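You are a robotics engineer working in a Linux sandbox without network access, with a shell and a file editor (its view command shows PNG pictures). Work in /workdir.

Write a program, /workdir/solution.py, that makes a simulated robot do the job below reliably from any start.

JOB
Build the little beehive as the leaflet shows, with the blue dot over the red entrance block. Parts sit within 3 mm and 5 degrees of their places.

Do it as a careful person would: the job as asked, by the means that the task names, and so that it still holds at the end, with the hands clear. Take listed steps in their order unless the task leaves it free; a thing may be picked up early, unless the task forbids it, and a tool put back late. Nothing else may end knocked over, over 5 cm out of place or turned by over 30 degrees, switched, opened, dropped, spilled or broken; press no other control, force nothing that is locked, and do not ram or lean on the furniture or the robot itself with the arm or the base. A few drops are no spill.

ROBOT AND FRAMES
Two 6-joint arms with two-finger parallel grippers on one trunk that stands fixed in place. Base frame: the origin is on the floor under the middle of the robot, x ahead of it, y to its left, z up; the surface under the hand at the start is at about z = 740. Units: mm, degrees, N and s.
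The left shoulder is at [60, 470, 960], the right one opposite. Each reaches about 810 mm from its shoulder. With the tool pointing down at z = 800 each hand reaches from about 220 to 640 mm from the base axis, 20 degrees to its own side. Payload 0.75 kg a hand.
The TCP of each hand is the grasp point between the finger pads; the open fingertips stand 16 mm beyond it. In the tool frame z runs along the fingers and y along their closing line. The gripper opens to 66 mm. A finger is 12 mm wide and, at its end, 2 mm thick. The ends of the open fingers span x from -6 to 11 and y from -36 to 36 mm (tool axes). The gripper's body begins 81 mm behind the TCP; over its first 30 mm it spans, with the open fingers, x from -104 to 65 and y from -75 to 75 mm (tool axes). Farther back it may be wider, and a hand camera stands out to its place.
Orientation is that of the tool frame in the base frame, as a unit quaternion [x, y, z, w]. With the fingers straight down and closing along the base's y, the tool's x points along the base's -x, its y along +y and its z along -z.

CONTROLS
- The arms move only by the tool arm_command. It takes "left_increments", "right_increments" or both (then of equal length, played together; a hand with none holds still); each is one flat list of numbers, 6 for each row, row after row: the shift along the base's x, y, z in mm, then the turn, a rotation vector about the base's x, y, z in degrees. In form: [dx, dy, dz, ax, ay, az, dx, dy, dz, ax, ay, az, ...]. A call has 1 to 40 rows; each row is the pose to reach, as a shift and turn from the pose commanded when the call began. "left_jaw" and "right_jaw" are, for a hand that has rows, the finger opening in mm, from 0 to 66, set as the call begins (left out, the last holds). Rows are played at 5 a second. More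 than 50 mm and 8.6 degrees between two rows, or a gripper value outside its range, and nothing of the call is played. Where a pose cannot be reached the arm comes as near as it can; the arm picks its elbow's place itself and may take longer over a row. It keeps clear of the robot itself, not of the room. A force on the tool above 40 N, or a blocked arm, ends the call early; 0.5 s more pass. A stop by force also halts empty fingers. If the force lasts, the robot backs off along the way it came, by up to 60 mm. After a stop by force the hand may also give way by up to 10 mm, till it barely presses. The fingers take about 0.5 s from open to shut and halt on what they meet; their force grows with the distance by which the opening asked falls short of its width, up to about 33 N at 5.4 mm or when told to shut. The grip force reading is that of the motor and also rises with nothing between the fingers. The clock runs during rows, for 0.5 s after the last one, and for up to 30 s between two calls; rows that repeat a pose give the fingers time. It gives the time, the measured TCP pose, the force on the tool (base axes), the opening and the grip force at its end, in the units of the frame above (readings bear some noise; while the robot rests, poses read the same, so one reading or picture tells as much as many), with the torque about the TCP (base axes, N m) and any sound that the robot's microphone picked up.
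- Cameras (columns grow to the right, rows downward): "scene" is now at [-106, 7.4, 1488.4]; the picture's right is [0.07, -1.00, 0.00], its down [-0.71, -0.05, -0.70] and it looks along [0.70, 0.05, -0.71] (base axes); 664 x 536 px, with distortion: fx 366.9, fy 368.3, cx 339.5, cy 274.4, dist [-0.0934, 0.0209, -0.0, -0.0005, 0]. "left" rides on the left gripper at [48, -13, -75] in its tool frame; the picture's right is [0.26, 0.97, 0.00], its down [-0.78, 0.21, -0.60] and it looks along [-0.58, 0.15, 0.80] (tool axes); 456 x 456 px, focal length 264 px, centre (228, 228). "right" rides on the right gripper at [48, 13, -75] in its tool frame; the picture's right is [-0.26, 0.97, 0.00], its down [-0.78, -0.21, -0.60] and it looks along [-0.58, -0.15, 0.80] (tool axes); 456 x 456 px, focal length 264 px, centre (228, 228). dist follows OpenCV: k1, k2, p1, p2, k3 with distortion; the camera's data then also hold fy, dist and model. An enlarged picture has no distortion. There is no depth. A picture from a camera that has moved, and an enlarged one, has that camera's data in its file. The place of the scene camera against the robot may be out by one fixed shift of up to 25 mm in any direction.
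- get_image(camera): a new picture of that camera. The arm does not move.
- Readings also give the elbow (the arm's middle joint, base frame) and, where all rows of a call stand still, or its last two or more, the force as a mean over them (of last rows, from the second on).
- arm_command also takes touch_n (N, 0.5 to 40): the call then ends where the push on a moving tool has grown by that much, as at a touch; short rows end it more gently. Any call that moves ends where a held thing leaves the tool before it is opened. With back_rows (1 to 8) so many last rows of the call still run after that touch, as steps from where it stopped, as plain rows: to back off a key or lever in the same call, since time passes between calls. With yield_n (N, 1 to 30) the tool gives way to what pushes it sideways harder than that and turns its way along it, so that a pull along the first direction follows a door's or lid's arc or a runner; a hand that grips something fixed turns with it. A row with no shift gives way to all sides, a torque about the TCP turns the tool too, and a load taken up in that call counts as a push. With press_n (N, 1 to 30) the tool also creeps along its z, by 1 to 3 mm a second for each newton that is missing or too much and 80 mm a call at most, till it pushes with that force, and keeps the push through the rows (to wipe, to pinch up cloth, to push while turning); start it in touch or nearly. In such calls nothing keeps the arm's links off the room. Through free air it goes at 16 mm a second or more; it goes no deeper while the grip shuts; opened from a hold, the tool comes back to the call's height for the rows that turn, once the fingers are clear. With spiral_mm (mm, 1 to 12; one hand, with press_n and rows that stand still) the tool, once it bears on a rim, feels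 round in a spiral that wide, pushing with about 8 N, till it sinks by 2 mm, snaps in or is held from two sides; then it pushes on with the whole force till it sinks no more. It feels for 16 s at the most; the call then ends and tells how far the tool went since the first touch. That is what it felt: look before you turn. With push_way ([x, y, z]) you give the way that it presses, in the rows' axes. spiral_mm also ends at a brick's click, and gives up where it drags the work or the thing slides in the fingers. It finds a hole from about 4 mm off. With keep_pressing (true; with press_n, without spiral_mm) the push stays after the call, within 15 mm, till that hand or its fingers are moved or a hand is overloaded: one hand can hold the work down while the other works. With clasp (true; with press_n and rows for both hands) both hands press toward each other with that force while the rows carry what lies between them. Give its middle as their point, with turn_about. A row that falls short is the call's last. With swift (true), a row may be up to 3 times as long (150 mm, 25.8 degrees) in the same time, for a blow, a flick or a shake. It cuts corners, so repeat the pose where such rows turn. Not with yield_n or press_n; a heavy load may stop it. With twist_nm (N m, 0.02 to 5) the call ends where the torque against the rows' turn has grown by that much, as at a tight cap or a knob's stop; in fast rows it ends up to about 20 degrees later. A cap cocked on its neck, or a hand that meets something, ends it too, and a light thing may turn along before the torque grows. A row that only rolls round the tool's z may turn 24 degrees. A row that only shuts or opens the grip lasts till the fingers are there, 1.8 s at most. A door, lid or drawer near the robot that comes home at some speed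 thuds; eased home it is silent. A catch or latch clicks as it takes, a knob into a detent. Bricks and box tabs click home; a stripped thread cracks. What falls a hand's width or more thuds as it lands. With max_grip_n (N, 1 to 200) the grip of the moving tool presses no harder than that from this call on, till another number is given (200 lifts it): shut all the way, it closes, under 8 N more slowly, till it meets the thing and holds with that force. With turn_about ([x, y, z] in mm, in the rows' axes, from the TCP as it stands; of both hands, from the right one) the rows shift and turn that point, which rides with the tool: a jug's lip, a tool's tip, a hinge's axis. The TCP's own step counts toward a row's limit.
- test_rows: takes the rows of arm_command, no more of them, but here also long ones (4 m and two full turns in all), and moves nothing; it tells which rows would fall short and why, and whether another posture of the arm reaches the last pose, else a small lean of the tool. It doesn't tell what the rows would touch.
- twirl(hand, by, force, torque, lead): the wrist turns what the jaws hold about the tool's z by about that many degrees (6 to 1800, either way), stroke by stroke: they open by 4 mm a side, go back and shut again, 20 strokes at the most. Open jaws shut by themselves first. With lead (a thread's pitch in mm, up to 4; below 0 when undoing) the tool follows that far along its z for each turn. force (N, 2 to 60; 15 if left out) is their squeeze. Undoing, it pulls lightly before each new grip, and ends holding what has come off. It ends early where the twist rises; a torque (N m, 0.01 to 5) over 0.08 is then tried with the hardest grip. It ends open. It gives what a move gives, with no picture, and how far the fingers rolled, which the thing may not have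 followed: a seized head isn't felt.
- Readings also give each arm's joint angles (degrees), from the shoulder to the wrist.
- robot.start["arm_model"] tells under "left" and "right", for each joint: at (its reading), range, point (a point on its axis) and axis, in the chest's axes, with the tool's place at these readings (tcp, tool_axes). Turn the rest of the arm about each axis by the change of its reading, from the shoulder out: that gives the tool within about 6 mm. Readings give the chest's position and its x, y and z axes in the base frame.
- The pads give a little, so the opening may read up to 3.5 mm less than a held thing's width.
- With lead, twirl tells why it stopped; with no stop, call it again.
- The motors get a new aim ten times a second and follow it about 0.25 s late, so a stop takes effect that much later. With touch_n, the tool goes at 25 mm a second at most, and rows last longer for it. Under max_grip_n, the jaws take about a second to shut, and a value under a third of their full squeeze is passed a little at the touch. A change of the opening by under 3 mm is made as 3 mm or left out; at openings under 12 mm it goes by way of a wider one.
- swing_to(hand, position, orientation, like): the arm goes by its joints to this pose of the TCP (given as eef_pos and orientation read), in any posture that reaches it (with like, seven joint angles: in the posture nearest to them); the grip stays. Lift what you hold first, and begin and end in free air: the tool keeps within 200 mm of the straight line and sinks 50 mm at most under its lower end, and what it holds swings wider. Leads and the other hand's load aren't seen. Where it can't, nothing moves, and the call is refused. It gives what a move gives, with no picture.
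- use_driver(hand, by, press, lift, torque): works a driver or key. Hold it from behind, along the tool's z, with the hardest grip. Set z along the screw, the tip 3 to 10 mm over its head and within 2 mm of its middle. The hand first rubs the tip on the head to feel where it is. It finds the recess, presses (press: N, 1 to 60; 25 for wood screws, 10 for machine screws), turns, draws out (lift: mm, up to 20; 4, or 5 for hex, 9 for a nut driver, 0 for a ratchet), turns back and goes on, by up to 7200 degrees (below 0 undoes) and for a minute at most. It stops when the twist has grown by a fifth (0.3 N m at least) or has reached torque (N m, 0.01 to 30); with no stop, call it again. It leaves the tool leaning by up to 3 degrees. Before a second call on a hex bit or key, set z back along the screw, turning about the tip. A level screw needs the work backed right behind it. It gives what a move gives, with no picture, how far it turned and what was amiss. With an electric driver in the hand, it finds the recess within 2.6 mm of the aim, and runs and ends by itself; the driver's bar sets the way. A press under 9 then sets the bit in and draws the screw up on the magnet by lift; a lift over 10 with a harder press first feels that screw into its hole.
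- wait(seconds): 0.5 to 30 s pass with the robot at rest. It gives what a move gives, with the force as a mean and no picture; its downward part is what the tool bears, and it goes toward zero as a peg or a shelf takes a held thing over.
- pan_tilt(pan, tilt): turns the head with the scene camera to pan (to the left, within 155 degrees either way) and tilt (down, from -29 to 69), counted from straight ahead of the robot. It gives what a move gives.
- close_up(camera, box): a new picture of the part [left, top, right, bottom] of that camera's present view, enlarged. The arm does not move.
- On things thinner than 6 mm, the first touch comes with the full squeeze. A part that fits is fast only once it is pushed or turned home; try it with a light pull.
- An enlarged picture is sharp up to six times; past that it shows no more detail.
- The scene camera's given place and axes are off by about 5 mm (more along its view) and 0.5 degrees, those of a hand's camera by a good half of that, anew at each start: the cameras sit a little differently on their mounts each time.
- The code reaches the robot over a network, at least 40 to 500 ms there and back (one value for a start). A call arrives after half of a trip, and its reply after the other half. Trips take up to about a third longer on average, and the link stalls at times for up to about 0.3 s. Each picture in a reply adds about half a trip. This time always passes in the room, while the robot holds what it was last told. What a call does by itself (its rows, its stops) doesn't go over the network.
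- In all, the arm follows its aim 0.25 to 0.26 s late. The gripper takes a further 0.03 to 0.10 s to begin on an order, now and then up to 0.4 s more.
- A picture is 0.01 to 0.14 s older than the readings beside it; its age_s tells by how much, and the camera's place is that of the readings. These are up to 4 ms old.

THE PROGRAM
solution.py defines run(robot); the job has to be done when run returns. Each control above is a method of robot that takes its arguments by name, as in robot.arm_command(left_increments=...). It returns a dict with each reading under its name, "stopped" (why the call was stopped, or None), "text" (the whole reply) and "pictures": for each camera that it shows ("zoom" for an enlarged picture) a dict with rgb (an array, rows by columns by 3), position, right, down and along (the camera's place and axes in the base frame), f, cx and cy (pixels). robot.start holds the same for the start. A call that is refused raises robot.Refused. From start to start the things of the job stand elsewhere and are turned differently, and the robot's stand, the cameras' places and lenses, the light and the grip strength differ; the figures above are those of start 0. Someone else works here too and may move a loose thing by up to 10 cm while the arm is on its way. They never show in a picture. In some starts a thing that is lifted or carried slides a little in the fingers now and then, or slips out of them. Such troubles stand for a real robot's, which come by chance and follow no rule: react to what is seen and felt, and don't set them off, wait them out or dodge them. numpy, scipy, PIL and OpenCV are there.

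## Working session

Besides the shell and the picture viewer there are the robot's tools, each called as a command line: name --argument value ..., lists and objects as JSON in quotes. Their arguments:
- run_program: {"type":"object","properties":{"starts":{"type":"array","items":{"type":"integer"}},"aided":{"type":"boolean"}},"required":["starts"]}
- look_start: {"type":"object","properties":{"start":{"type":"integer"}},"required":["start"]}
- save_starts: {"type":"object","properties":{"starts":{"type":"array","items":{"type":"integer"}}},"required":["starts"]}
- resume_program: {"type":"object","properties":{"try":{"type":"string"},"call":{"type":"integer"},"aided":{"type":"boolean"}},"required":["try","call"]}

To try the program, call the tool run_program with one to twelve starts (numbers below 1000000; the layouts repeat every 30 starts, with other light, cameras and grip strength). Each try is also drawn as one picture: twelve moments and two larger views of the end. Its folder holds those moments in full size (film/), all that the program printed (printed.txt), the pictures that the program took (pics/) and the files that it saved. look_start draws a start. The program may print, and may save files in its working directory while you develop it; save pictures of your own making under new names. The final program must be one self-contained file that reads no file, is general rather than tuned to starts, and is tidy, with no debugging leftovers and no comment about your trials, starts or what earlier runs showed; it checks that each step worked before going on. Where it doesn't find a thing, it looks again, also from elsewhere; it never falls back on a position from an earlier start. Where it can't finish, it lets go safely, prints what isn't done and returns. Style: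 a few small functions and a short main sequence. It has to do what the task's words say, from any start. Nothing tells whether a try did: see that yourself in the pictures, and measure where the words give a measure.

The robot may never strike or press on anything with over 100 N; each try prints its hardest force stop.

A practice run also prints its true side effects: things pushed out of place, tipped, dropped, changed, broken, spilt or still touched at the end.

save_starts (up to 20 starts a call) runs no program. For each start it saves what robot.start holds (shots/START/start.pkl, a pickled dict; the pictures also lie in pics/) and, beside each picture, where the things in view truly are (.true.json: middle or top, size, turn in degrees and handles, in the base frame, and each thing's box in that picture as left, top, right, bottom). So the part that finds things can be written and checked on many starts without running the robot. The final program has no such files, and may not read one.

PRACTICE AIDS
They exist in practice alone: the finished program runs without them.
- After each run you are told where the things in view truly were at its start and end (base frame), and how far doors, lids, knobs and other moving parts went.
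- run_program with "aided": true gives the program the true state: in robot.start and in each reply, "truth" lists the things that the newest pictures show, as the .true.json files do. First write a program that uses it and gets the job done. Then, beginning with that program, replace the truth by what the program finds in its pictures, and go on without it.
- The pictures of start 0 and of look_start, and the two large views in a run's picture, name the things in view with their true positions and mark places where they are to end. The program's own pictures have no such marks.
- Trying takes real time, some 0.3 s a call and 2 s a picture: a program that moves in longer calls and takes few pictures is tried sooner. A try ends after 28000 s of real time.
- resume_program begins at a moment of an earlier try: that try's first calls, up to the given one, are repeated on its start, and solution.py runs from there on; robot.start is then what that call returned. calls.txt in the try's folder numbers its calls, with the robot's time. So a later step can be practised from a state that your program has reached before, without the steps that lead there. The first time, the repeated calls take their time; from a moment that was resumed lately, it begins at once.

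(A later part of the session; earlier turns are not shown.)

```bash
cd /workdir && cat src/e_arm.py src/g_plan.py
```

```text
# ---------------------------------------------------------------- cameras and arms

class Camera:
    def __init__(self, robot, name, body):
        self.robot, self.name, self.body = robot, name, body
        self.whole = View(robot.start['pictures'][name], body)
        self.bend = np.array(robot.start['pictures'][name].get('dist', (0, 0))[:2])

    def view(self, points=None, margin=0):
        """A new picture, enlarged to these points; None where they lie outside of it."""
        whole, middle, share = self.whole, self.whole.size / 2, 1
        if points is not None:
            pixels, depth = whole.project(points)
            r2 = np.minimum(((pixels - whole.centre) ** 2).sum(1, keepdims=True) / whole.f ** 2, 2)
            pixels = whole.centre + (pixels - whole.centre) * (1 + self.bend[0] * r2 + self.bend[1] * r2 ** 2)
            seen = whole.shows(pixels) & (depth > 20)
            if not seen.any():
                return None
            rim = (margin * whole.f / depth)[seen, None]
            low, high = (pixels[seen] - rim).min(0), (pixels[seen] + rim).max(0)
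            middle, share = (low + high) / 2, np.clip(((high - low) / whole.size).max(), 1 / 6, 1)
        size = np.round(share * whole.size)
        corner = np.clip(np.round(middle - size / 2), 0, whole.size - size)
        reply = self.robot.close_up(camera=self.name, box=[int(n) for n in (*corner, *corner + size)])
        return View(reply['pictures']['zoom'], self.body)


Link = namedtuple('Link', 'name mount axis limits error')
LINKS = [Link('shoulder', move(), (0, 0, 1), (-150, 150), 1.0), Link('upper arm', move(), (0, 1, 0), (-70, 66), 0.6),
         Link('forearm', move(60, 0, 300) @ ry(-90), (0, 1, 0), (28, 160), 0.7),
         Link('cuff', move(300), (1, 0, 0), (-150, 150), 2.5), Link('wrist', move(), (0, 1, 0), (15, 121), 1.8),
         Link('palm', move(199.8) @ ry(90), (0, 0, 1), (-172, 172), 2.8)]
AXES, LIMITS = np.array([k.axis for k in LINKS]), np.array([k.limits for k in LINKS])
CAMERA_MOUNTS = {'left': pose((48.58, -12.22, -74.89), (-31.136, -23.987, 72.418)),
                 'right': pose((47.95, 13.60, -74.32), (-25.702, -33.395, 100.821))}
WIDE = 66


def link_poses(base, angles):
    poses = [base]
    for link, turn in zip(LINKS, AXES * angles[:, None]):
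        poses.append(poses[-1] @ link.mount @ pose(turn=turn))
    return poses[1:]


def angles_for(base, T):
    """The joint angles that give the tool this pose, or each of these poses; the arm is stretched where it is too far."""
    T = inv(base) @ T
    x, y, z = (T[..., :3, 3] - 199.8 * T[..., :3, 2]).T
    span, upper = np.sqrt(x * x + y * y + z * z), np.hypot(60, 300)
    heading, slope = np.arctan2(y, x), np.arcsin(z / span)
    rise, fall = (np.arccos(np.minimum(1, (a * a + span * span - b * b) / (2 * a * span)))
                  for a, b in ((upper, 300), (300, upper)))
    second = np.arctan2(300, 60) - slope - rise
    M = (Rotation.from_euler('zy', np.transpose([-heading, slope - fall])).as_matrix() @ T[..., :3, :3]).T
    hand = np.arctan2(M[2, 1], -M[2, 2]), np.arccos(np.clip(M[2, 0], -1, 1)), np.arctan2(M[1, 0], -M[0, 0])
    return np.degrees([heading, second, np.pi / 2 - second - slope + fall, *hand]).T


def fingers_at(T, opening):
    return [(SHAPES[name + side], T @ move(y=sign * opening / 2))
            for name in ('finger', 'knuckle') for side, sign in (('+', 1), ('-', -1))]


class Reach:
    """An arm's geometry as it is now believed to be, for trying out postures."""

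    def __init__(self, arm):
        self.arm, self.base, self.rest_error = arm, arm.base.pose, arm.hand.local
        self.errors = np.array([twist(inv(link.mount @ pose(turn=turn)) @ body.local)[3:] @ link.axis
                                for link, body, turn in zip(LINKS, arm.links, AXES * arm.angles[:, None])])

    def angles(self, T):
        return angles_for(self.base, T @ inv(self.rest_error)) - self.errors

    def pose(self, angles):
        return link_poses(self.base, angles + self.errors)[-1] @ self.rest_error

    def limbs(self, angles):
        return [(SHAPES[k.name], T) for k, T in zip(LINKS, link_poses(self.base, angles + self.errors))][2:]

    def solids(self, angles):
        T, load = self.pose(angles), self.arm.load
        return self.limbs(angles) + fingers_at(T, self.arm.opening) + ([(load.shape, T @ load.local)] if load else [])

    def strain(self, *poses):
        """How awkward it is to go through these tool poses; infinite where the arm cannot."""
        angles = np.array([self.angles(T) for T in poses])
        spare = np.minimum(angles - LIMITS[:, 0], LIMITS[:, 1] - angles).min(0)
        possible = (spare.min(-1) >= 0) & (np.ptp(angles, axis=0).max(-1) <= 70)
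        return 2.5 * np.where(possible, np.exp(-spare / (10, 5, 14, 15, 9, 5)).sum(-1), np.inf)


class Arm:
    """One arm. Its joint angles are always meant as the motors read them."""

    def __init__(self, robot, world, name, stand):
        self.robot, self.world, self.name, self.side = robot, world, name, 1 if name == 'left' else -1
        self.nominal = move(60, 470 * self.side, 960)
        self.base = world.add('base', self.nominal, stand, (4, 4, 2.5, 0.3, 0.3, 0))
        self.links = []
        for link in LINKS:
            parent = self.links[-1] if self.links else self.base
            self.links.append(world.add(link.name, link.mount, parent, np.r_[0, 0, 0, link.axis] * link.error))
        self.hand = world.add('hand', parent=self.links[-1], spread=np.zeros(6))
        self.fingers = [world.add(name, parent=self.hand) for name in ('finger+', 'finger-', 'knuckle+', 'knuckle-')]
        self.camera = Camera(robot, name, world.add('eye', CAMERA_MOUNTS[name], self.hand, (2.5, 2.5, 4.5, 0.3, 0.3, 0.3)))
        self.rest = angles_for(self.nominal, tool((290, 520 * self.side, 1090), 180, 0))
        self.angles, self.command = np.zeros(6), self.rest
        self.sag, self.sag_doubt = np.array([0, -1, -0.55, 0, 0, 0]), 1
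        self.friction = np.array([0.28, 0.62, 0.27, 0.08, 0.05, 0.3])
        self.load, self.held_width = None, 0
        self.read(robot.start)

    def read(self, reply):
        turn = Rotation.from_quat(reply[self.name + '_orientation']).as_rotvec(degrees=True)
        self.assume(angles_for(self.nominal, pose(reply[self.name + '_eef_pos'], turn)))
        self.opening = reply[self.name + '_opening']
        for finger, (_, T) in zip(self.fingers, fingers_at(np.eye(4), self.opening)):
            finger.local = T

    def assume(self, angles):
        for link, turn in zip(self.links, AXES * (angles - self.angles)[:, None]):
            link.local = link.local @ pose(turn=turn)
        self.world.fade(self.hand, np.exp(-norm(angles - self.angles) / 30 - 0.03), (0.5, 0.5, 0.5, 0.17, 0.17, 0.17))
        self.angles = angles

    def swing_to_rest(self):
        T = link_poses(self.nominal, self.rest)[-1]
        like = np.insert(self.rest * np.where([1, 0, 0, 1, 0, 1], -self.side, 1), 2, 0)
        self.command = self.rest
        self.read(self.robot.swing_to(hand=self.name, position=T[:3, 3].tolist(), like=like.tolist(),
                                      orientation=Rotation.from_matrix(T[:3, :3]).as_quat().tolist()))

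    def send(self, commands, **options):
        for first in range(0, len(commands), 40):
            start, *poses = [link_poses(self.nominal, angles)[-1] for angles in [self.command] + commands[first:first + 40]]
            rows = np.ravel([(*(T - start)[:3, 3], *twist(T @ inv(start))[3:]) for T in poses])
            reply = self.robot.arm_command(**{self.name + '_increments': rows.tolist()}, **options)
            self.read(reply)
            self.command = self.angles + self.sag if reply['stopped'] else commands[first:first + 40][-1]
            if reply['stopped'] or (self.load and not self.holds()):
                raise Trouble(f'the {self.name} arm: {reply["stopped"] or "its load is gone"}')

    def play(self, path, free=True, **options):
        """Follow a list of joint angles, leading each joint by its sag and its friction, as learnt in free air."""
        start, at, way, commands = self.angles, self.angles, np.zeros(6), []
        for angles in path:
            moves = np.abs(angles - at) > (0.04, 0.05, 0.07, 0.08, 0.08, 0.12)
            way, at = np.where(moves, np.sign(angles - at), way), np.where(moves, angles, at)
            commands.append(angles + self.sag + way * self.friction)
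        self.send(commands + commands[-1:], **options)
        self.sag_doubt += 0.08 + norm(self.angles - start) / 12
        if free:
            late, trust = path[-1] - self.angles, 1 / (1 + self.sag_doubt)
            self.friction = np.clip(self.friction + 0.2 * trust * way * late, 0.02, 0.9)
            self.sag, self.sag_doubt = self.sag + (1 - trust) * late, 1 - trust

    def line(self, T, step=10, free=True):
        reach, start = Reach(self), self.hand.pose
        path = [reach.angles(between(start, T, share)) for share in eased(apart(start, T, step, 2))]
        if np.abs(np.diff([self.angles, *path], axis=0)).max() > 12:
            raise Trouble(f'the {self.name} arm cannot go straight there')
        self.play(path, free)

    def settle(self, T, tolerance=1.1):
        """Go to this tool pose, and again while the arm has come to rest beside it."""
        for slack in (1, 1, 1, 1, *np.linspace(1.1, 1.8, 8)):
            if apart(self.hand.pose, T, tolerance, 0.4 * tolerance) > slack:
                self.line(T, 7)

    def grip(self, jaw):
        self.play([self.angles] * 2, False, **{self.name + '_jaw': float(jaw)})
        self.sag_doubt += 1

    def holds(self):
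        return self.opening > max(self.held_width - 2.5, 0.8)


# ---------------------------------------------------------------- planning

Hold = namedtuple('Hold', 'point heading width tilt cost')
HOLDS = {
    'block': [*[Hold((x, 0, 13), 0, 15, 50, abs(x) / 40) for x in (0, -21, 21)], Hold((0, 0, 11.5), 90, 60, 50, 2)],
    'box': [Hold((4, y, 95), 0, 7.2, 40, 0) for y in (-61.4, 61.4)],
    'screen': [Hold((0, y, z), 90, 5, 70, abs(y) / 30) for y, z in ((0, 112), (-45, 112), (45, 112), (-49, 92), (49, 92))],
    'feeder': [Hold((0, 0, 104), 0, 4, 20, 0), *[Hold((x, 0, 106), 0, 4, 30, 0.5) for x in (-6, 6)],
               *[Hold((x, 0, 108.5), 0, 4, 35, 1.5) for x in (-6, 6)], Hold((0, 0, 102), 90, 36, 50, 0.5),
               *[Hold((0, y, z), 90, 36, 80, 1) for y in (-34, 34) for z in (70, 100)]],
    'frame': [Hold((0, 0, 97), 90, 8, 20, 0), Hold((0, 0, 98.5), 90, 8, 50, 0.2), Hold((0, 0, 100), 90, 8, 50, 1.5),
              *[Hold((0, y, 83), 90, 20, 70, 1) for y in (-47, 47)]],
    'board': [Hold((0, 0, 19), heading, 24, 50, 0) for heading in range(0, 180, 15)],
    'roof': [Hold((0, 0, 67), 0, 18, 40, 0)],
}
ACROSS_X, ACROSS_Y, ACROSS_Z = rz(90), rz(0), rx(90)
MAKESHIFT_HOLDS = {
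    'block': [([0, 21], [0], [7.7], ACROSS_Y, 15), ([21], [0], [7.7], ACROSS_Z, 15.5), ([0], [0], [7.7], ACROSS_X, 60)],
    'screen': [([0], [0, 36], [14], ACROSS_X, 5), ([0], [45], [60, 111], ACROSS_X, 5)],
    'feeder': [([0], [33], [18, 57], ACROSS_X, 36), ([0, 6], [46.5], [108], ACROSS_Y, 3), ([0, 6], [0], [110], ACROSS_Y, 4)],
    'frame': [([0], [0, 41], [7], ACROSS_X, 12), ([0], [41], [45], ACROSS_X, 12), ([0], [45], [82], ACROSS_X, 20),
              ([0], [0], [94], ACROSS_Y, 25.6), ([5.5], [27, 53], [83.1], ACROSS_Z, 8.2),
              ([5.5], [43], [22, 62], ACROSS_Y, 6), ([5.5], [25], [3.5], ACROSS_Z, 7)],
    'board': [([0, 92], [0, 50], [7.3], ACROSS_Z, 4.6)],
}
STANDS_ALONE = ('block', 'feeder', 'board', 'roof', 'box')
FITS_LOOSELY = ('feeder', 'frame')
RACK_SLOTS = {'frame': [move(x, 0, 12) for x in range(-100, 61, 40)], 'screen': [move(100, 0, 12)]}
PAD = move(3.5, 0, 10)
PAD_FACE = list(product(range(-1, 9), [0], np.arange(0.5, 16)))
BACK = move(z=-50)
PLAYS = {18: 0, 12: 0.1, 8: 0.4, 6: 0.8, 4: 1.6, 2: 2.8, 1: 4}
LEAST_PLAY = 6
HAND_GAP = 20
Grasp = namedtuple('Grasp', 'local width cost slant', defaults=[0])
Visit = namedtuple('Visit', 'cost reach grasp jaw seat')
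Plan = namedtuple('Plan', 'cost take passes leave')
cost_of = attrgetter('cost')


def hand_fits(shape, T, width):
    return room(fingers_at(T, width + 6) + [(SHAPES['palm'], T)], [(shape, np.eye(4))], 2) > 0.8


def makeshift_grasps(shape, xs, ys, zs, across, width):
    """Grasps from all round at these points and their mirror images, each as deep as the hand fits."""
    points = product(*[np.union1d(values, np.negative(values)) for values in (xs, ys)], zs)
    for point, turn, tilt in product(points, (0, 180), range(0, 360, 18)):
        depths = (move(*point) @ across @ tool((0, 0, 0), turn, tilt) @ inv(PAD) @ move(z=-back) for back in (2.5, 4, 5.5))
        for T in islice((T for T in depths if hand_fits(shape, T, width)), 1):
            area = min((shape.clearance(apply(T @ move(y=y / 2), PAD_FACE)) < 0).sum() for y in (width - 1, 1 - width))
            if area > 12:
                yield Grasp(T, width, 6 + 150 / area)


@cache
def grasps(name):
    """Tool poses on a part, in its frame. Leaning a little, with the camera on top, shows the most."""
    found = [Grasp(tool(hold.point, hold.heading + turn, tilt) @ inv(PAD), hold.width, hold.cost + ((tilt - 10) / 40) ** 2)
             for hold, turn in product(HOLDS[name], (0, 180)) for tilt in range(-hold.tilt, hold.tilt + 1, 10)]
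    return ([grasp for grasp in found if hand_fits(SHAPES[name], grasp.local, grasp.width)]
            + [grasp for hold in MAKESHIFT_HOLDS.get(name, ()) for grasp in makeshift_grasps(SHAPES[name], *hold)])


def slanted(T, angle):
    return T @ PAD @ rx(angle) @ inv(PAD)


@cache
def slanting_grasps(name):
    """Grasps that come at a thin edge on the slant. The part swings into line as it is lifted."""
    found = [Grasp(slanted(grasp.local, angle), grasp.width + abs(angle) / 3, 12 + abs(angle) / 4, angle)
             for grasp, angle in product(grasps(name), (-45, -32, -18, 18, 32, 45)) if grasp.width < 6]
    return [grasp for grasp in found if hand_fits(SHAPES[name], grasp.local, grasp.width)]


def lift_for(world, part, T):
    """How far a part has to rise from pose T to be clear of all that stands close by."""
    near = [other for other in world.others(part) if other[0].materials[0] != ROBOT and other[0] is not SHAPES['leaflet']
            and room([(part.shape, T)], [other], 15) < 15]
    top = max([apply(U, shape.corners)[:, 2].max() for shape, U in near], default=TABLE_Z)
    return top - TABLE_Z - headroom([(part.shape, T)]) + 22


def hover(arm, part, T, grip, height):
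    """The tool pose that holds a part this high over pose T. A loosely fitting part leans toward an arm that is short."""
    T = move(z=height) @ T
    way = arm.base.pose[:3, 3] - apply(T @ grip, (0, 0, -200))
    lean = np.clip((norm(way) - 580) / 4.5, 0, 13 * (height / 150) ** 2 * (part.name in FITS_LOOSELY))
    return pose(T[:3, 3], lean * unit(np.cross((0, 0, 1), way))) @ move(*-T[:3, 3]) @ T @ grip


class Seat(namedtuple('Seat', 'on local gates')):
    """A part's place on another body (or on the table), and the heights over it at which the part could catch."""

    def pose(self, height=0):
        return move(z=height) @ (self.on.pose if self.on else np.eye(4)) @ self.local

    def height(self, part):
        return (inv(self.pose()) @ part.pose)[2, 3]

    def miss(self, part):
        return apply(inv(self.pose()), part.middle) - part.shape.middle

    def aim(self, arm, height, offset=(0, 0)):
        return hover(arm, arm.load, self.pose() @ move(*offset), inv(arm.load.local), height)


def stations(arm, part, T, grip, lift):
    """Tool poses with the part at T, drawn back from it, and with the part lifted."""
    return [T @ grip, T @ grip @ BACK, *[hover(arm, part, T, grip, share * lift) for share in (0.6, 1)]]


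def visit(reach, grasp, part, seat, lift, obstacles):
    """What it takes to fetch or leave a part at a seat with this grasp; None where that cannot be done."""
    poses = stations(reach.arm, part, seat.pose(), grasp.local, lift)
    cost, poses = reach.strain(*poses), [*poses, between(*poses[:2], 0.4)]
    if cost == np.inf:
        return None
    limbs = [solid for U in poses for solid in reach.limbs(reach.angles(U)) + fingers_at(U, grasp.width + LEAST_PLAY)[2:]]
    cramp = 1 - leeway(limbs, obstacles, 12) / 12
    for play in PLAYS if cramp < 0.75 else ():
        fingers = [solid for U in poses for solid in fingers_at(U, grasp.width + play)]
        if grasp.width + play <= WIDE and leeway(fingers, obstacles, 2) >= 0.5 + play / 12:
            jaw = max(grasp.width + max(play, LEAST_PLAY), 12)
            return Visit(cost + grasp.cost / 2 + 6 * cramp ** 2 + PLAYS[play], reach, grasp, jaw, seat)


def visits(rig, part, seats, choices):
    """The possible visits to these seats with these choices of (reach, grasp), the best first."""
    obstacles, lifts = rig.around(part), [lift_for(rig.world, part, seat.pose()) for seat in seats if choices]
    found = [visit(*choice, part, seat, lift, obstacles) for seat, lift in zip(seats, lifts) for choice in choices]
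    return sorted(filter(None, found), key=cost_of)


def joined(takes, endings):
    """Plans that begin with one of these visits and go on like one of these plans, the best first."""
    plans = [plan._replace(cost=take.cost + plan.cost, take=take) for take, plan in product(takes, endings)
             if take.reach is plan.take.reach and take.grasp is plan.take.grasp]
    return sorted(plans, key=cost_of)


def direct(leaves):
    """Endings in which the hand that has the part also leaves it."""
    return [Plan(leave.cost, leave, (), leave) for leave in leaves]


def hands_clear(a, b):
    """Whether two hands have room beside each other in these visits to one part."""
    fingers = [fingers_at(v.grasp.local, v.grasp.width + max(PLAYS)) for v in (a, b)]
    palms = [[(SHAPES['palm'], v.grasp.local)] for v in (a, b)]
    return (room(palms[0], palms[1] + fingers[1], HAND_GAP) >= HAND_GAP
            and room(palms[1], fingers[0], HAND_GAP) >= HAND_GAP and room(*fingers, 12) >= 12)


def meetings(rig, part):
    """Poses of a part at which two hands might meet, and their costs: best upright, low, over the table and in plain view."""
    turns = np.array([rx(lean) @ rz(yaw) for lean, yaw in product((-20, 0, 20), range(0, 360, 20))] + list(random_turns(400)))
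    tilts, areas = np.arccos(turns[:, 2, 2].clip(-1, 1)), unit(1 / (part.shape.high - part.shape.low))
    poses, costs = [], []
    for x, y, z in product((290, 340, 390, 440), (-70, 0, 70), (940, 1000)):
        near_edge = sum(not within(rig.world.table, circle(radius, 8) + np.array([x, y])).all() for radius in (65, 130))
        shown = np.abs(unit(rig.scene.body.pose[:3, 3] - (x, y, z)) @ turns[:, :3, :3]) @ areas
        poses.append(move(x, y, z) @ turns @ move(*-part.shape.middle))
        costs.append(np.maximum(2, 3.5 - 3 * shown) + tilts / 2 + abs(y) / 700 + (z - 1000) / 300 + 0.5 * near_edge)
    return np.vstack(poses), np.hstack(costs)


def passed(rig, part, givers, endings):
    """Plans in which the part is passed in the air to the other hand, which goes on like one of these endings."""
    obstacles, (poses, prices), strains = rig.around(part), meetings(rig, part), {}
    for giver in givers if part.name in MAKESHIFT_HOLDS else ():
        for ending in islice((e for e in endings if e.take.reach is not giver.reach and hands_clear(giver, e.take)), 2):
            pair = giver, ending.take
            for v in pair:
                if id(v) not in strains:
                    strains[id(v)] = v.reach.strain(poses @ v.grasp.local, poses @ v.grasp.local @ BACK)
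            costs = prices + sum(strains[id(v)] for v in pair)
            for k in costs.argsort()[:min(20, np.isfinite(costs).sum())]:
                limbs = [v.reach.limbs(v.reach.angles(poses[k] @ v.grasp.local @ U)) for U in (np.eye(4), BACK) for v in pair]
                if leeway(sum(limbs, [(part.shape, poses[k])]), obstacles, 30) >= 30 and room(*limbs[:2]) >= HAND_GAP:
                    yield Plan(ending.cost + costs[k], giver, ((poses[k], ending.take), *ending.passes), ending.leave)
                    break


def free_seats(rig, part, groups, count=1000):
    """The part's empty slots in the rack, else free spots of the table within reach of some visit of each group."""
    obstacles, points = rig.around(part), np.insert(AREA[rig.ground > 0], 2, TABLE_Z + 14, axis=1)
    for seat in [Seat(rig.things['rack'], T, [18]) for T in RACK_SLOTS.get(part.name, ())]:
        if all(norm(seat.miss(frame)) > 25 for frame in (part, *rig.frames)):
            yield seat
    for group in groups:
        points = points[np.any([norm((points - r.base[:3, 3])[:, :2], axis=1) < 700 for r in {v.reach for v in group}], 0)]
    for shape, T in obstacles:
        points = points[shape.clearance(apply(inv(T), points)) > part.shape.high[:2].min() + 12]
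    for x, y, _ in RNG.permutation(np.repeat(points, 8, axis=0))[:count * (part.name in STANDS_ALONE)]:
        T = move(x, y, TABLE_Z) @ rz(RNG.uniform(0, 360))
        if within(rig.ground, apply(T, 0.7 * part.shape.corners)).all() and room([(part.shape, T)], obstacles, 12) >= 12:
            yield Seat(None, T, [0])


def visits_like(rig, part, seat, some):
    """Visits to a seat with the three grasps among these visits that suit it best."""
    costs = np.array([v.cost + v.reach.strain(seat.pose() @ v.grasp.local) for v in some])
    return visits(rig, part, [seat], [(some[k].reach, some[k].grasp) for k in costs.argsort()[:3] if costs[k] < np.inf])


def stopovers(rig, part, takes, endings):
    """Plans that first set the part down where it can be taken as one of the endings needs it."""
    onward = [plan.take._replace(cost=plan.cost) for plan in endings]
    for seat in free_seats(rig, part, (takes, onward)) if endings else ():
        for rest in joined(visits_like(rig, part, seat, onward), endings)[:1]:
            for plan in joined(takes, direct(visits_like(rig, part, seat, takes)))[:1]:
                yield plan._replace(cost=plan.cost + rest.cost + 3)


def takes_of(rig, part):
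    """All ways to get the part into a hand, and all choices of (reach, grasp). After setbacks, chance has a say."""
    def paired(some):
        return [(reach, grasp._replace(cost=grasp.cost + RNG.uniform(0, 2 * rig.setbacks)))
                for reach, grasp in product(reaches.values(), some)]

    reaches, holder = {arm: Reach(arm) for arm in rig.arms}, rig.holder(part)
    choices, here = paired(grasps(part.name)), [Seat(None, part.pose, [])]
    if not holder:
        return visits(rig, part, here, choices + paired(slanting_grasps(part.name) if part.fell else ())), choices
    held = reaches[holder], Grasp(inv(part.local), holder.opening + 1, 0)
    return [Visit(0, *held, None, None)], choices + [held]


def ever_longer_plans(rig, part, takes, choices, endings):
    grips = [Visit(grasp.cost / 2, reach, grasp, None, None) for reach, grasp in choices if RNG.random() < 200 / len(choices)]
    yield joined(takes, endings)
    while takes and endings:
        yield joined(takes, islice(passed(rig, part, takes, endings), 12))
        yield islice(stopovers(rig, part, takes, endings), 25)
        endings = joined(grips, passed(rig, part, grips, endings))


def choose_plan(rig, part, seats):
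    """The best way to bring a part to one of these seats, or else a step nearer to that; None if there is none."""
    (takes, choices), plans = takes_of(rig, part), []
    endings = direct(visits(rig, part, seats, choices))
    for good_enough, more in zip((4, 6, 9, 11, 20, 30), ever_longer_plans(rig, part, takes, choices, endings)):
        plans += more
        if any(plan.cost - takes[0].cost <= good_enough for plan in plans):
            break
    return min(plans, key=cost_of, default=None)


def clearing_plan(rig, part, seats):
    """Another part that stands in the way of this one, and a plan that sets it aside."""
    wanted = [(part.shape, T) for T in (part.pose, seats[0].pose())]
    for other in (rig.things[name] for name in STANDS_ALONE):
        there, gap = other.local, room([(other.shape, other.pose)], wanted, 200)
        if other is not part and other.parent is None and gap < 200:
            other.local = NOWHERE
            helps, other.local = choose_plan(rig, part, seats), there
            takes, plans = takes_of(rig, other)[0] if helps else [], []
            for seat in free_seats(rig, other, [takes]) if takes else ():
                if room([(other.shape, seat.pose())], wanted, 300) > gap + 60:
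                    plans += joined(takes, direct(visits_like(rig, other, seat, takes)))
            if plans:
                return other, min(plans, key=lambda plan: plan.cost + apart(there, plan.leave.seat.pose(), 200, 90))
    raise Trouble(f'no hand can bring the {part.name} to its place')


def spaced(reach, corners):
    """Joint angles along a chain of postures, as far apart as the rows of a call may be."""
    fine = np.vstack([np.linspace(a, b, 16) for a, b in zip(corners, corners[1:])])
    poses = [reach.pose(angles) for angles in fine]
    way = np.cumsum([0] + [apart(A, B, 32, 5.5) + 1e-6 for A, B in zip(poses, poses[1:])])
    return list(np.transpose([np.interp(eased(way[-1]) * way[-1], way, column) for column in fine.T]))


def exits(reach, angles, is_free):
    """A posture, and some higher ones to which the way from it is free. A stretched arm draws in as it rises."""
    yield angles
    T = reach.pose(angles)
    inward = np.interp(angles[2], (30, 70), (0.5, 0)) * unit((reach.base - T)[:2, 3])
    for height in (10, 40, 80, 120, 170):
        higher = [reach.angles(move(*RNG.normal(height * inward, size), height) @ T) for size in np.linspace(0, 50, 20)]
        postures = np.clip(angles + (higher - angles + 180) % 360 - 180, *LIMITS.T)
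        yield from islice((posture for posture in postures if is_free([angles, posture])), 2)


def detours(reach, start, goal, is_free):
    """Chains of postures from start to goal, the plainest first."""
    def length(corners):
        return norm(np.diff([(*reach.pose(angles)[:3, 3], *angles) for angles in corners], axis=0), axis=1).sum()

    def bent(up, over, size):
        return [start, up, np.clip(RNG.normal(up + RNG.random(6) * (over - up), size), *LIMITS.T), over, goal]

    yield [start, goal]
    pairs = list(product(exits(reach, start, is_free), exits(reach, goal, is_free)))
    ways = [[start, *pair, goal] for pair in pairs] + [bent(*pair, size) for pair in pairs for size in (2, 4, 8, 12, 20, 30)]
    yield from sorted(ways, key=lambda corners: length(corners) + 50 * len(corners))


def free_way(arm, goal, obstacles):
    """A path through free air to these joint angles. Near its ends it may be as close to things as they are."""
    def clearance(angles):
        return leeway(reach.solids(angles), obstacles, margin + 3)

    def is_free(corners):
        return all(clearance(angles) >= min(margin, *[least + 0.4 * norm(angles - end) for end, least in ends])
                   for angles in RNG.permutation(spaced(reach, corners)))

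    reach = Reach(arm)
    for margin in (22, 12, 7):
        ends = [(angles, clearance(angles) - 3) for angles in (arm.angles, goal)]
        for corners in filter(is_free, detours(reach, arm.angles, goal, is_free)):
            return spaced(reach, corners)
    raise Trouble(f'the {arm.name} arm finds no free way')


def travel(arm, goal):
    arm.play(free_way(arm, goal, arm.world.others(arm.links[0])))


def viewpoint(rig, arm, points, obstacles, keep_off=()):
    """Joint angles from which this arm's camera sees the points best, from another side than the scene camera."""
    reach, centre, options = Reach(arm), np.mean(points, axis=0), []
    scene_way = unit(centre - rig.scene.body.pose[:3, 3])
    for heading, tilt, distance, roll in product(range(0, 360, 20), (30, 45, 60, 75), (250, 330, 420, 520), (-50, 0, 50)):
        T = tool(centre, heading, tilt - 15) @ rz(roll) @ move(z=-distance) @ ry(15) @ move(-48, 0, 75)
        way = unit(centre - apply(T, (48, 0, -75)))
        options.append((reach.strain(T) + distance / 500 - norm(np.cross(way, scene_way))
                        + norm(reach.angles(T) - arm.angles) / 600, T))
    best = (np.inf, arm.rest)
    for cost, T in sorted(options, key=lambda option: option[0]):
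        if cost < best[0]:
            solids, eye = reach.solids(reach.angles(T)), apply(T, (48, 0, -75))
            if leeway(solids, [*obstacles, *keep_off], 50) >= 50:
                hidden = cast(obstacles, eye, unit(points - eye))[0] < norm(points - eye, axis=1) - 3
                best = min(best, (cost + 3 * hidden.mean(), reach.angles(T)), key=lambda option: option[0])
    return best[1]
```

```bash
cd /workdir && cat dev_tail.py dev_drops.py rp.py dr.sh ev.sh; ls runs | tail -30
```

```text
# ================================================================ development only
import zlib as _zlib, time as _time, pickle as _pickle, traceback as _tb, os as _os, functools as _ft
np.set_printoptions(precision=1, suppress=True, linewidth=200)
_S = dict(depth=0, n=0, truth=[], rig=None, t=0, pic=0, log=None, shots=0)
def _log(*a):
    if _S['log'] is None: _S['log'] = open(_DIR + 'log.txt', 'w', buffering=1)
    print(f"{_S['n']:4d} {_S['t']:5.0f} " + ' ' * _S['depth'] + ' '.join(str(x) for x in a), file=_S['log'])
_DIR = ''
_print = print
def print(*a, **k):
    if 'file' not in k and str(a[0]).startswith('Setback'): return _log('SETBACK', *a)
    _print(*a, **k)
class _Robot:
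    def __init__(s, r):
        s.r, s.start, s.Refused, s.rec = r, r.start, r.Refused, []
        s.rec.append(('start', {}, r.start))
    def __getattr__(s, name):
        def call(**kw):
            try: reply = getattr(s.r, name)(**kw)
            except s.Refused as e:
                _log('REFUSED', name, e); s.rec.append((name, kw, str(e))); raise
            _S['n'] += 1; _S['t'] = reply.get('time', _S['t'])
            if reply.get('truth') and reply.get('pictures'): _S['truth'] = reply['truth']
            keep = {k: v for k, v in reply.items() if k not in ('pictures', 'text')}
            if reply.get('pictures'):
                keep['pictures'] = {k: dict(p, rgb=None, sum=int(p['rgb'].sum())) for k, p in reply['pictures'].items()}
                for p in reply['pictures'].values(): p['n'] = _S['n']
            s.rec.append((name, kw, keep))
            if name == 'arm_command':
                for h in ('left', 'right'):
                    if h + '_increments' in kw:
                        r = np.reshape(kw[h + '_increments'], (-1, 6))
                        extra = {k: v for k, v in kw.items() if 'increments' not in k}
                        _log('.', h[0], len(r), r[-1], extra or '', 'at', reply[h + '_eef_pos'], 'F', reply[h + '_contact_force'], 'op', reply[h + '_opening'], reply[h + '_finger_force'],
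                             reply['stopped'] or '', *[f'{k}={v}' for k, v in reply.items() if 'sound' in k or 'heard' in k])
            elif name != 'close_up': _log('.', name, reply.get('stopped') or '')
            new = set(reply) - _S.setdefault('keys', set(s.start) | {'truth'})
            new = {k for k in new if 'times' not in k and 'allow' not in k and 'mean' not in k}
            if new: _S['keys'] |= new; _log('NEWKEYS', {k: reply[k] for k in new})
            return reply
        return call
def _p(T):
    return f"{T[:3,3]} {Rotation.from_matrix(T[:3,:3]).as_euler('xyz',degrees=True)}"
def _name(x):
    if isinstance(x, (Body, Arm, Camera)): return x.name
    if isinstance(x, (int, float, np.floating)): return f'{x:.2f}'
    if isinstance(x, str): return x
    if isinstance(x, list) and x and isinstance(x[0], Body): return x[0].name
    if isinstance(x, Grasp): return f'G({x.width:.1f},S{x.slant},{apply(x.local@PAD,(0,0,0))},tilt {np.degrees(np.arcsin(x.local[2,0])):.0f},side {np.degrees(np.arcsin(x.local[2,1])):.0f})'
    if isinstance(x, Visit): return f'V({x.reach.arm.name} {x.cost:.1f} {_name(x.grasp)})'
    if isinstance(x, Plan): return f'P({x.cost:.1f} {_name(x.take)} {" ".join(_p(m) + _name(v) for m, v in x.passes) or _name(x.leave)} {_p(x.leave.seat.pose())})'
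    return ''
def _trace(fn):
    @_ft.wraps(fn)
    def w(*a, **k):
        _log('>', fn.__name__, *filter(None, map(_name, a))); _S['depth'] += 1; t = _time.process_time()
        try: r = fn(*a, **k)
        except Exception as e:
            _log('!', fn.__name__, repr(e)); raise
        finally: _S['depth'] -= 1
        if _name(r) or _time.process_time() - t > 5: _log('<', fn.__name__, _name(r), f'cpu {_time.process_time()-t:.1f}')
        return r
    return w
_View_init = View.__init__
def _vi(s, picture, camera):
    _View_init(s, picture, camera); s.n = picture.get('n', 0)
View.__init__ = _vi
def _shot(world, views, bodies, tag):
    if not views: return
    _S.setdefault('snaps', []).append(dict(n=_S['n'], views=[(v.n, v.camera.pose) for v in views], solids=[(b.name, b.pose) for b in world.solids]))
def _true(body):
    c = [t for t in (_S['truth']['things'] if isinstance(_S['truth'], dict) else _S['truth']) if t['name'].endswith(body.name)]
    if not c: return ''
    t = min(c, key=lambda t: norm(np.array(t['centre']) - body.middle))
    return f"TRUE d={np.array(t['centre'])-body.middle} yaw {t['yaw']} tilt {t['tilt']} z {t['foot_top_z']}"
def _event(world, views, body, fn, args):
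    B = list({id(x): x for x in world.unsure + world.solids}.values()); ix = {id(x): k for k, x in enumerate(B)}
    ev = dict(n=_S['n'], fn=fn, body=ix[id(body)], views=[(v.n, ix[id(v.camera)]) for v in views], args=args[:2], truth=_S['truth'], table=world.table if fn == 'locate_fallen' else None,
              bodies=[(x.name, x.local, ix.get(id(x.parent)), x.slot) for x in B], cov=_zlib.compress(np.triu(world.covariance).tobytes(), 1))
    _S.setdefault('events', []).append(ev); return ev
def _seen(fn):
    def w(world, views, body, *a, **k):
        before = body.pose; ev = _event(world, views, body, fn.__name__, a); r = fn(world, views, body, *a, **k); ev['result'] = r
        views = views if isinstance(views, list) else [views]
        _log('=', fn.__name__, body.name, f'{r:.2f}', [round(float(support(edges_of(world, [v], world.riders(body)))), 2) for v in views], _p(body.pose), 'd', twist(inv(before) @ body.pose), _true(body))
        _shot(world, views, [b for b in world.solids if b.shape.materials[0] != ROBOT or 'finger' in b.name], fn.__name__)
        return r
    return w
for _n in _TRACED.split():
    if _n in globals(): globals()[_n] = _trace(globals()[_n])
track, best_fit, locate_fallen = _seen(track), _seen(best_fit), _seen(locate_fallen)
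_fit = fit
def fit(world, views, bodies):
    import sys
    r = _fit(world, views, bodies)
    if sys._getframe(1).f_code.co_name not in ('track', 'fits_from'):
        _log('= fit', len(bodies), f'{r:.2f}'); _shot(world, views, [b for b in world.solids if b.shape.materials[0] != ROBOT or 'finger' in b.name], 'fit')
    return r
_settle = Arm.settle
def _st(s, T, *a, **k):
    _settle(s, T, *a, **k); _log('settled', twist(inv(T) @ s.hand.pose).round(2).tolist(), 'q', s.angles)
Arm.settle = _st
_play = Arm.play
def _pl(s, path, free=True, **k):
    r = dict(n=_S['n'], arm=s.name, start=s.angles, cmd0=s.command, goal=path[-1], before=path[max(0, len(path) - 4)], rows=len(path), sag=s.sag, fric=s.friction, free=free, opts=k, load=s.load and s.load.name)
    _play(s, path, free, **k); _S.setdefault('plays', []).append(dict(r, cmd=s.command, end=s.angles))
Arm.play = _pl
_centre = centre
def centre(arm, seat):
    a, n = seat.miss(arm.load), _S['n']; _centre(arm, seat)
    if _S['n'] > n: _log('CENTRE', arm.load.name, (_S['n'] - n) // 2, a, seat.miss(arm.load))
_sink = sink
def sink(arm, seat, offset):
    a = twist(inv(seat.pose()) @ arm.load.pose); r = _sink(arm, seat, offset)
    _log('SINK', arm.load.name, bool(r), offset, 'from', a, 'to', twist(inv(seat.pose()) @ arm.load.pose)); return r
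_carry = carry
def carry(rig, part, plan):
    _carry(rig, part, plan); m = move(*part.shape.middle); t = twist(inv(plan.leave.seat.pose() @ m) @ part.pose @ m)
    _log('SEATED', part.name, bool(max(norm(t[:3]) / 2.3, norm(t[3:]) / 3.5) < 1) if plan.leave.seat.on else 'aside', t, _true(part))
_Rig_init = Rig.__init__
def _ri(s, robot):
    _S['rig'] = s; _Rig_init(s, robot)
Rig.__init__ = _ri
_steps = leaflet_steps
def leaflet_steps(rig):
    return [s for k, s in enumerate(_steps(rig)) if _ONLY is None or k in _ONLY]
_run = run
def run(robot):
    r = _Robot(robot); t = _time.process_time()
    try: _run(r)
    except Exception:
        _log(_tb.format_exc()); print(_tb.format_exc()[-400:])
    finally:
        rig = _S['rig']
        if rig and hasattr(rig, 'frames'):
            for arm in rig.arms: _log(arm.name, 'errors', Reach(arm).errors, 'base', twist(inv(arm.nominal) @ arm.base.local), 'sag', arm.sag.round(2).tolist(), 'fric', arm.friction.round(2).tolist())
            for b in (*rig.things.values(), *rig.frames): _log('END', b.name, _p(b.pose), 'rel', _p(inv(rig.things['floor'].pose) @ b.pose))
        _pickle.dump(_S.get('plays', []), open(_DIR + 'plays.pkl', 'wb'))
        _pickle.dump(_S.get('events', []), open(_DIR + 'events.pkl', 'wb'))
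        _pickle.dump(r.rec, open(_DIR + 'rec.pkl', 'wb'))
        _pickle.dump(list({s['n']: s for s in _S.get('snaps', [])}.values()), open(_DIR + 'snaps.pkl', 'wb'))
        print('calls', _S['n'], 'time', _S['t'], 'cpu', round(_time.process_time() - t))
_DROPS = dict(block=(1, 45), box=(0, 50), screen=(1, 55), feeder=(0, 50), frame=(1, 50), board=(0, 45), roof=(0, 60))
_pick, _send = pick, Arm.send
def pick(rig, part, visit):
    r = _S.setdefault('rnd', np.random.default_rng(int(abs(rig.things['leaflet'].pose[1, 3]) * 1e4)))
    chance, rows = _DROPS[part.name]
    _S['fuse'] = r.integers(14, rows) if not part.fell and r.random() < chance else 10 ** 9
    _pick(rig, part, visit)
def _sd(s, commands, **k):
    if s.load and not k:
        if _S['fuse'] < len(commands):
            n, _S['fuse'] = _S['fuse'], 10 ** 9
            _send(s, commands[:n + 1]); load, s.load = s.load, None
            _log('DROP', load.name, _p(load.pose))
            _send(s, commands[n:n + 1] * 3, **{s.name + '_jaw': min(66, s.opening + 14)}); _send(s, commands[n:n + 1] * 3, **{s.name + '_jaw': 0.0})
            s.load = load; raise Trouble('practice drop')
        _S['fuse'] -= len(commands)
    _send(s, commands, **k)
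Arm.send = _sd
_build = build
def build(rig, steps):
    todo = []
    for st in steps:
        try: _build(rig, todo + [st])
        except Missing as e: _log('SETBACK MISSING', e); return
        if st.fitted: todo.append(st)
        elif st.parts[0].name == 'frame': return
exec(open('/workdir/dv.py').read())
import zlib
class FakeRobot:
    def __init__(s, rec): s.rec=rec; s.start=rec[0][2]; s.k=0; s.Refused=KeyError
    def __getattr__(s,name):
        def call(**kw):
            s.k+=1; r=s.rec[s.k][2]
            if r.get('pictures'): r=dict(r,pictures={k:dict(p,rgb=np.zeros((536,664,3),np.uint8)) for k,p in r['pictures'].items()})
            return r
        return call
def rig_at(run, n=10**9, which=-1):
    d=glob.glob('/workdir/runs/*'+run)[0]; rec=pickle.load(open(d+'/rec.pkl','rb')); evs=pickle.load(open(d+'/events.pkl','rb'))
    rec=[r for r in rec if isinstance(r[2],dict)]
    ev=[e for e in evs if e['n']<=n]; ev=[e for e in ev if e['n']==ev[-1]['n']][which]
    rig=Rig(FakeRobot(rec)); w=rig.world
    last=[r for _,_,r in rec[:ev['n']+1] if 'left_eef_pos' in r][-1]
    for a in rig.arms: a.read(last)
    B=list({id(x):x for x in w.unsure+w.solids}.values())
    for b,(name,local,parent,slot) in zip(B,ev['bodies']):
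        assert b.name==name; b.local=local; b.parent=None if parent is None else B[parent]
    C=np.frombuffer(zlib.decompress(ev['cov'])).reshape(len(w.covariance),-1); w.covariance=C+np.triu(C,1).T
    for a in rig.arms:
        a.load=next((b for b in (*rig.things.values(),*rig.frames) if b.parent is a.hand),None); a.held_width=a.opening
    s=int(run.split('start')[1])%30
    w.table=pickle.load(open('/workdir/tables.pkl','rb'))[s]; rig.ground=safe_ground(w.table,[Body(n,T,None) for n,T in truth(s)])
    rig.ev,rig.B,rig.rec=ev,B,rec
    return rig
NAME={id(v):k for k,v in SHAPES.items()}
def worst(solids,obs):
    r=[(room([a],[b]),NAME[id(a[0])],NAME[id(b[0])]) for a in solids for b in obs]+[(headroom([a]),NAME[id(a[0])],'table') for a in solids]
    m=min(r); return f'{m[0]:.1f} {m[1]}/{m[2]}'
def gd(v):
    G=v.grasp.local; return f"{v.reach.arm.name[0]} {apply(G@PAD,(0,0,0)).round()} z{G[:3,2].round(1)} t{np.degrees(np.arcsin(G[2,0])):.0f} w{v.grasp.width:.0f} c{v.cost:.1f}"
#!/bin/bash
for d in /workdir/runs/$1*; do echo "== $(basename $d)"; grep -E 'SEATED|SETBACK|Traceback|DROP|REFUSED|> find |= locate_fallen|< choose_plan|< clearing' $d/log.txt | sed -E 's/ +/ /g; s/\[ /[/g; s/ \]/]/g; s/^ ([0-9]+) [0-9]+/\1/; s/ d \[[^]]*\]//; s/(SEATED \w+ \w+).*/\1/; s/SETBACK Setback://; s/locate_fallen/lf/; s/< choose_plan P\(([0-9.]+) V\((\w)\w+ [0-9.]+ G\(([0-9.]+,S-?[0-9]+,\[[^]]*\]).*/plan \1 \2 \3/; s/([0-9]{2,})\.[0-9]*/\1/g; s/ z \[.*//; s/stopped in row.*tool.*/slip/; s/(lf \w+ [0-9.]+) \[[^]]*\]/\1/' | grep -v 'choose_plan cpu' | uniq -f1 | cut -c1-140 | head -${2:-40}; done
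#!/bin/bash
# ev.sh run : only the unusual events
for d in /workdir/runs/$1*; do echo "== $(basename $d) $(tail -2 $d/printed.txt | tr '\n' ' ')"; grep -E 'SINK \w+ False|SEATED \w+ False|SETBACK|Traceback|DROP|REFUSED|sound|heard|> find |= locate_fallen|= track \w+ 0\.[0-3]' $d/log.txt | sed -E 's/ +/ /g; s/\[ /[/g; s/ \]/]/g' | cut -c1-${2:-200} | head -${3:-30}; done
019_start158
019_start159
019_start160
019_start161
020_start135
020_start150
020_start153
020_start80
020_start83
020_start85
021_start200
021_start201
021_start202
021_start203
021_start204
021_start205
021_start206
021_start207
021_start208
021_start209
021_start210
021_start211
022_start150
022_start154
022_start201
022_start203
022_start205
022_start207
022_start209
022_start211
```

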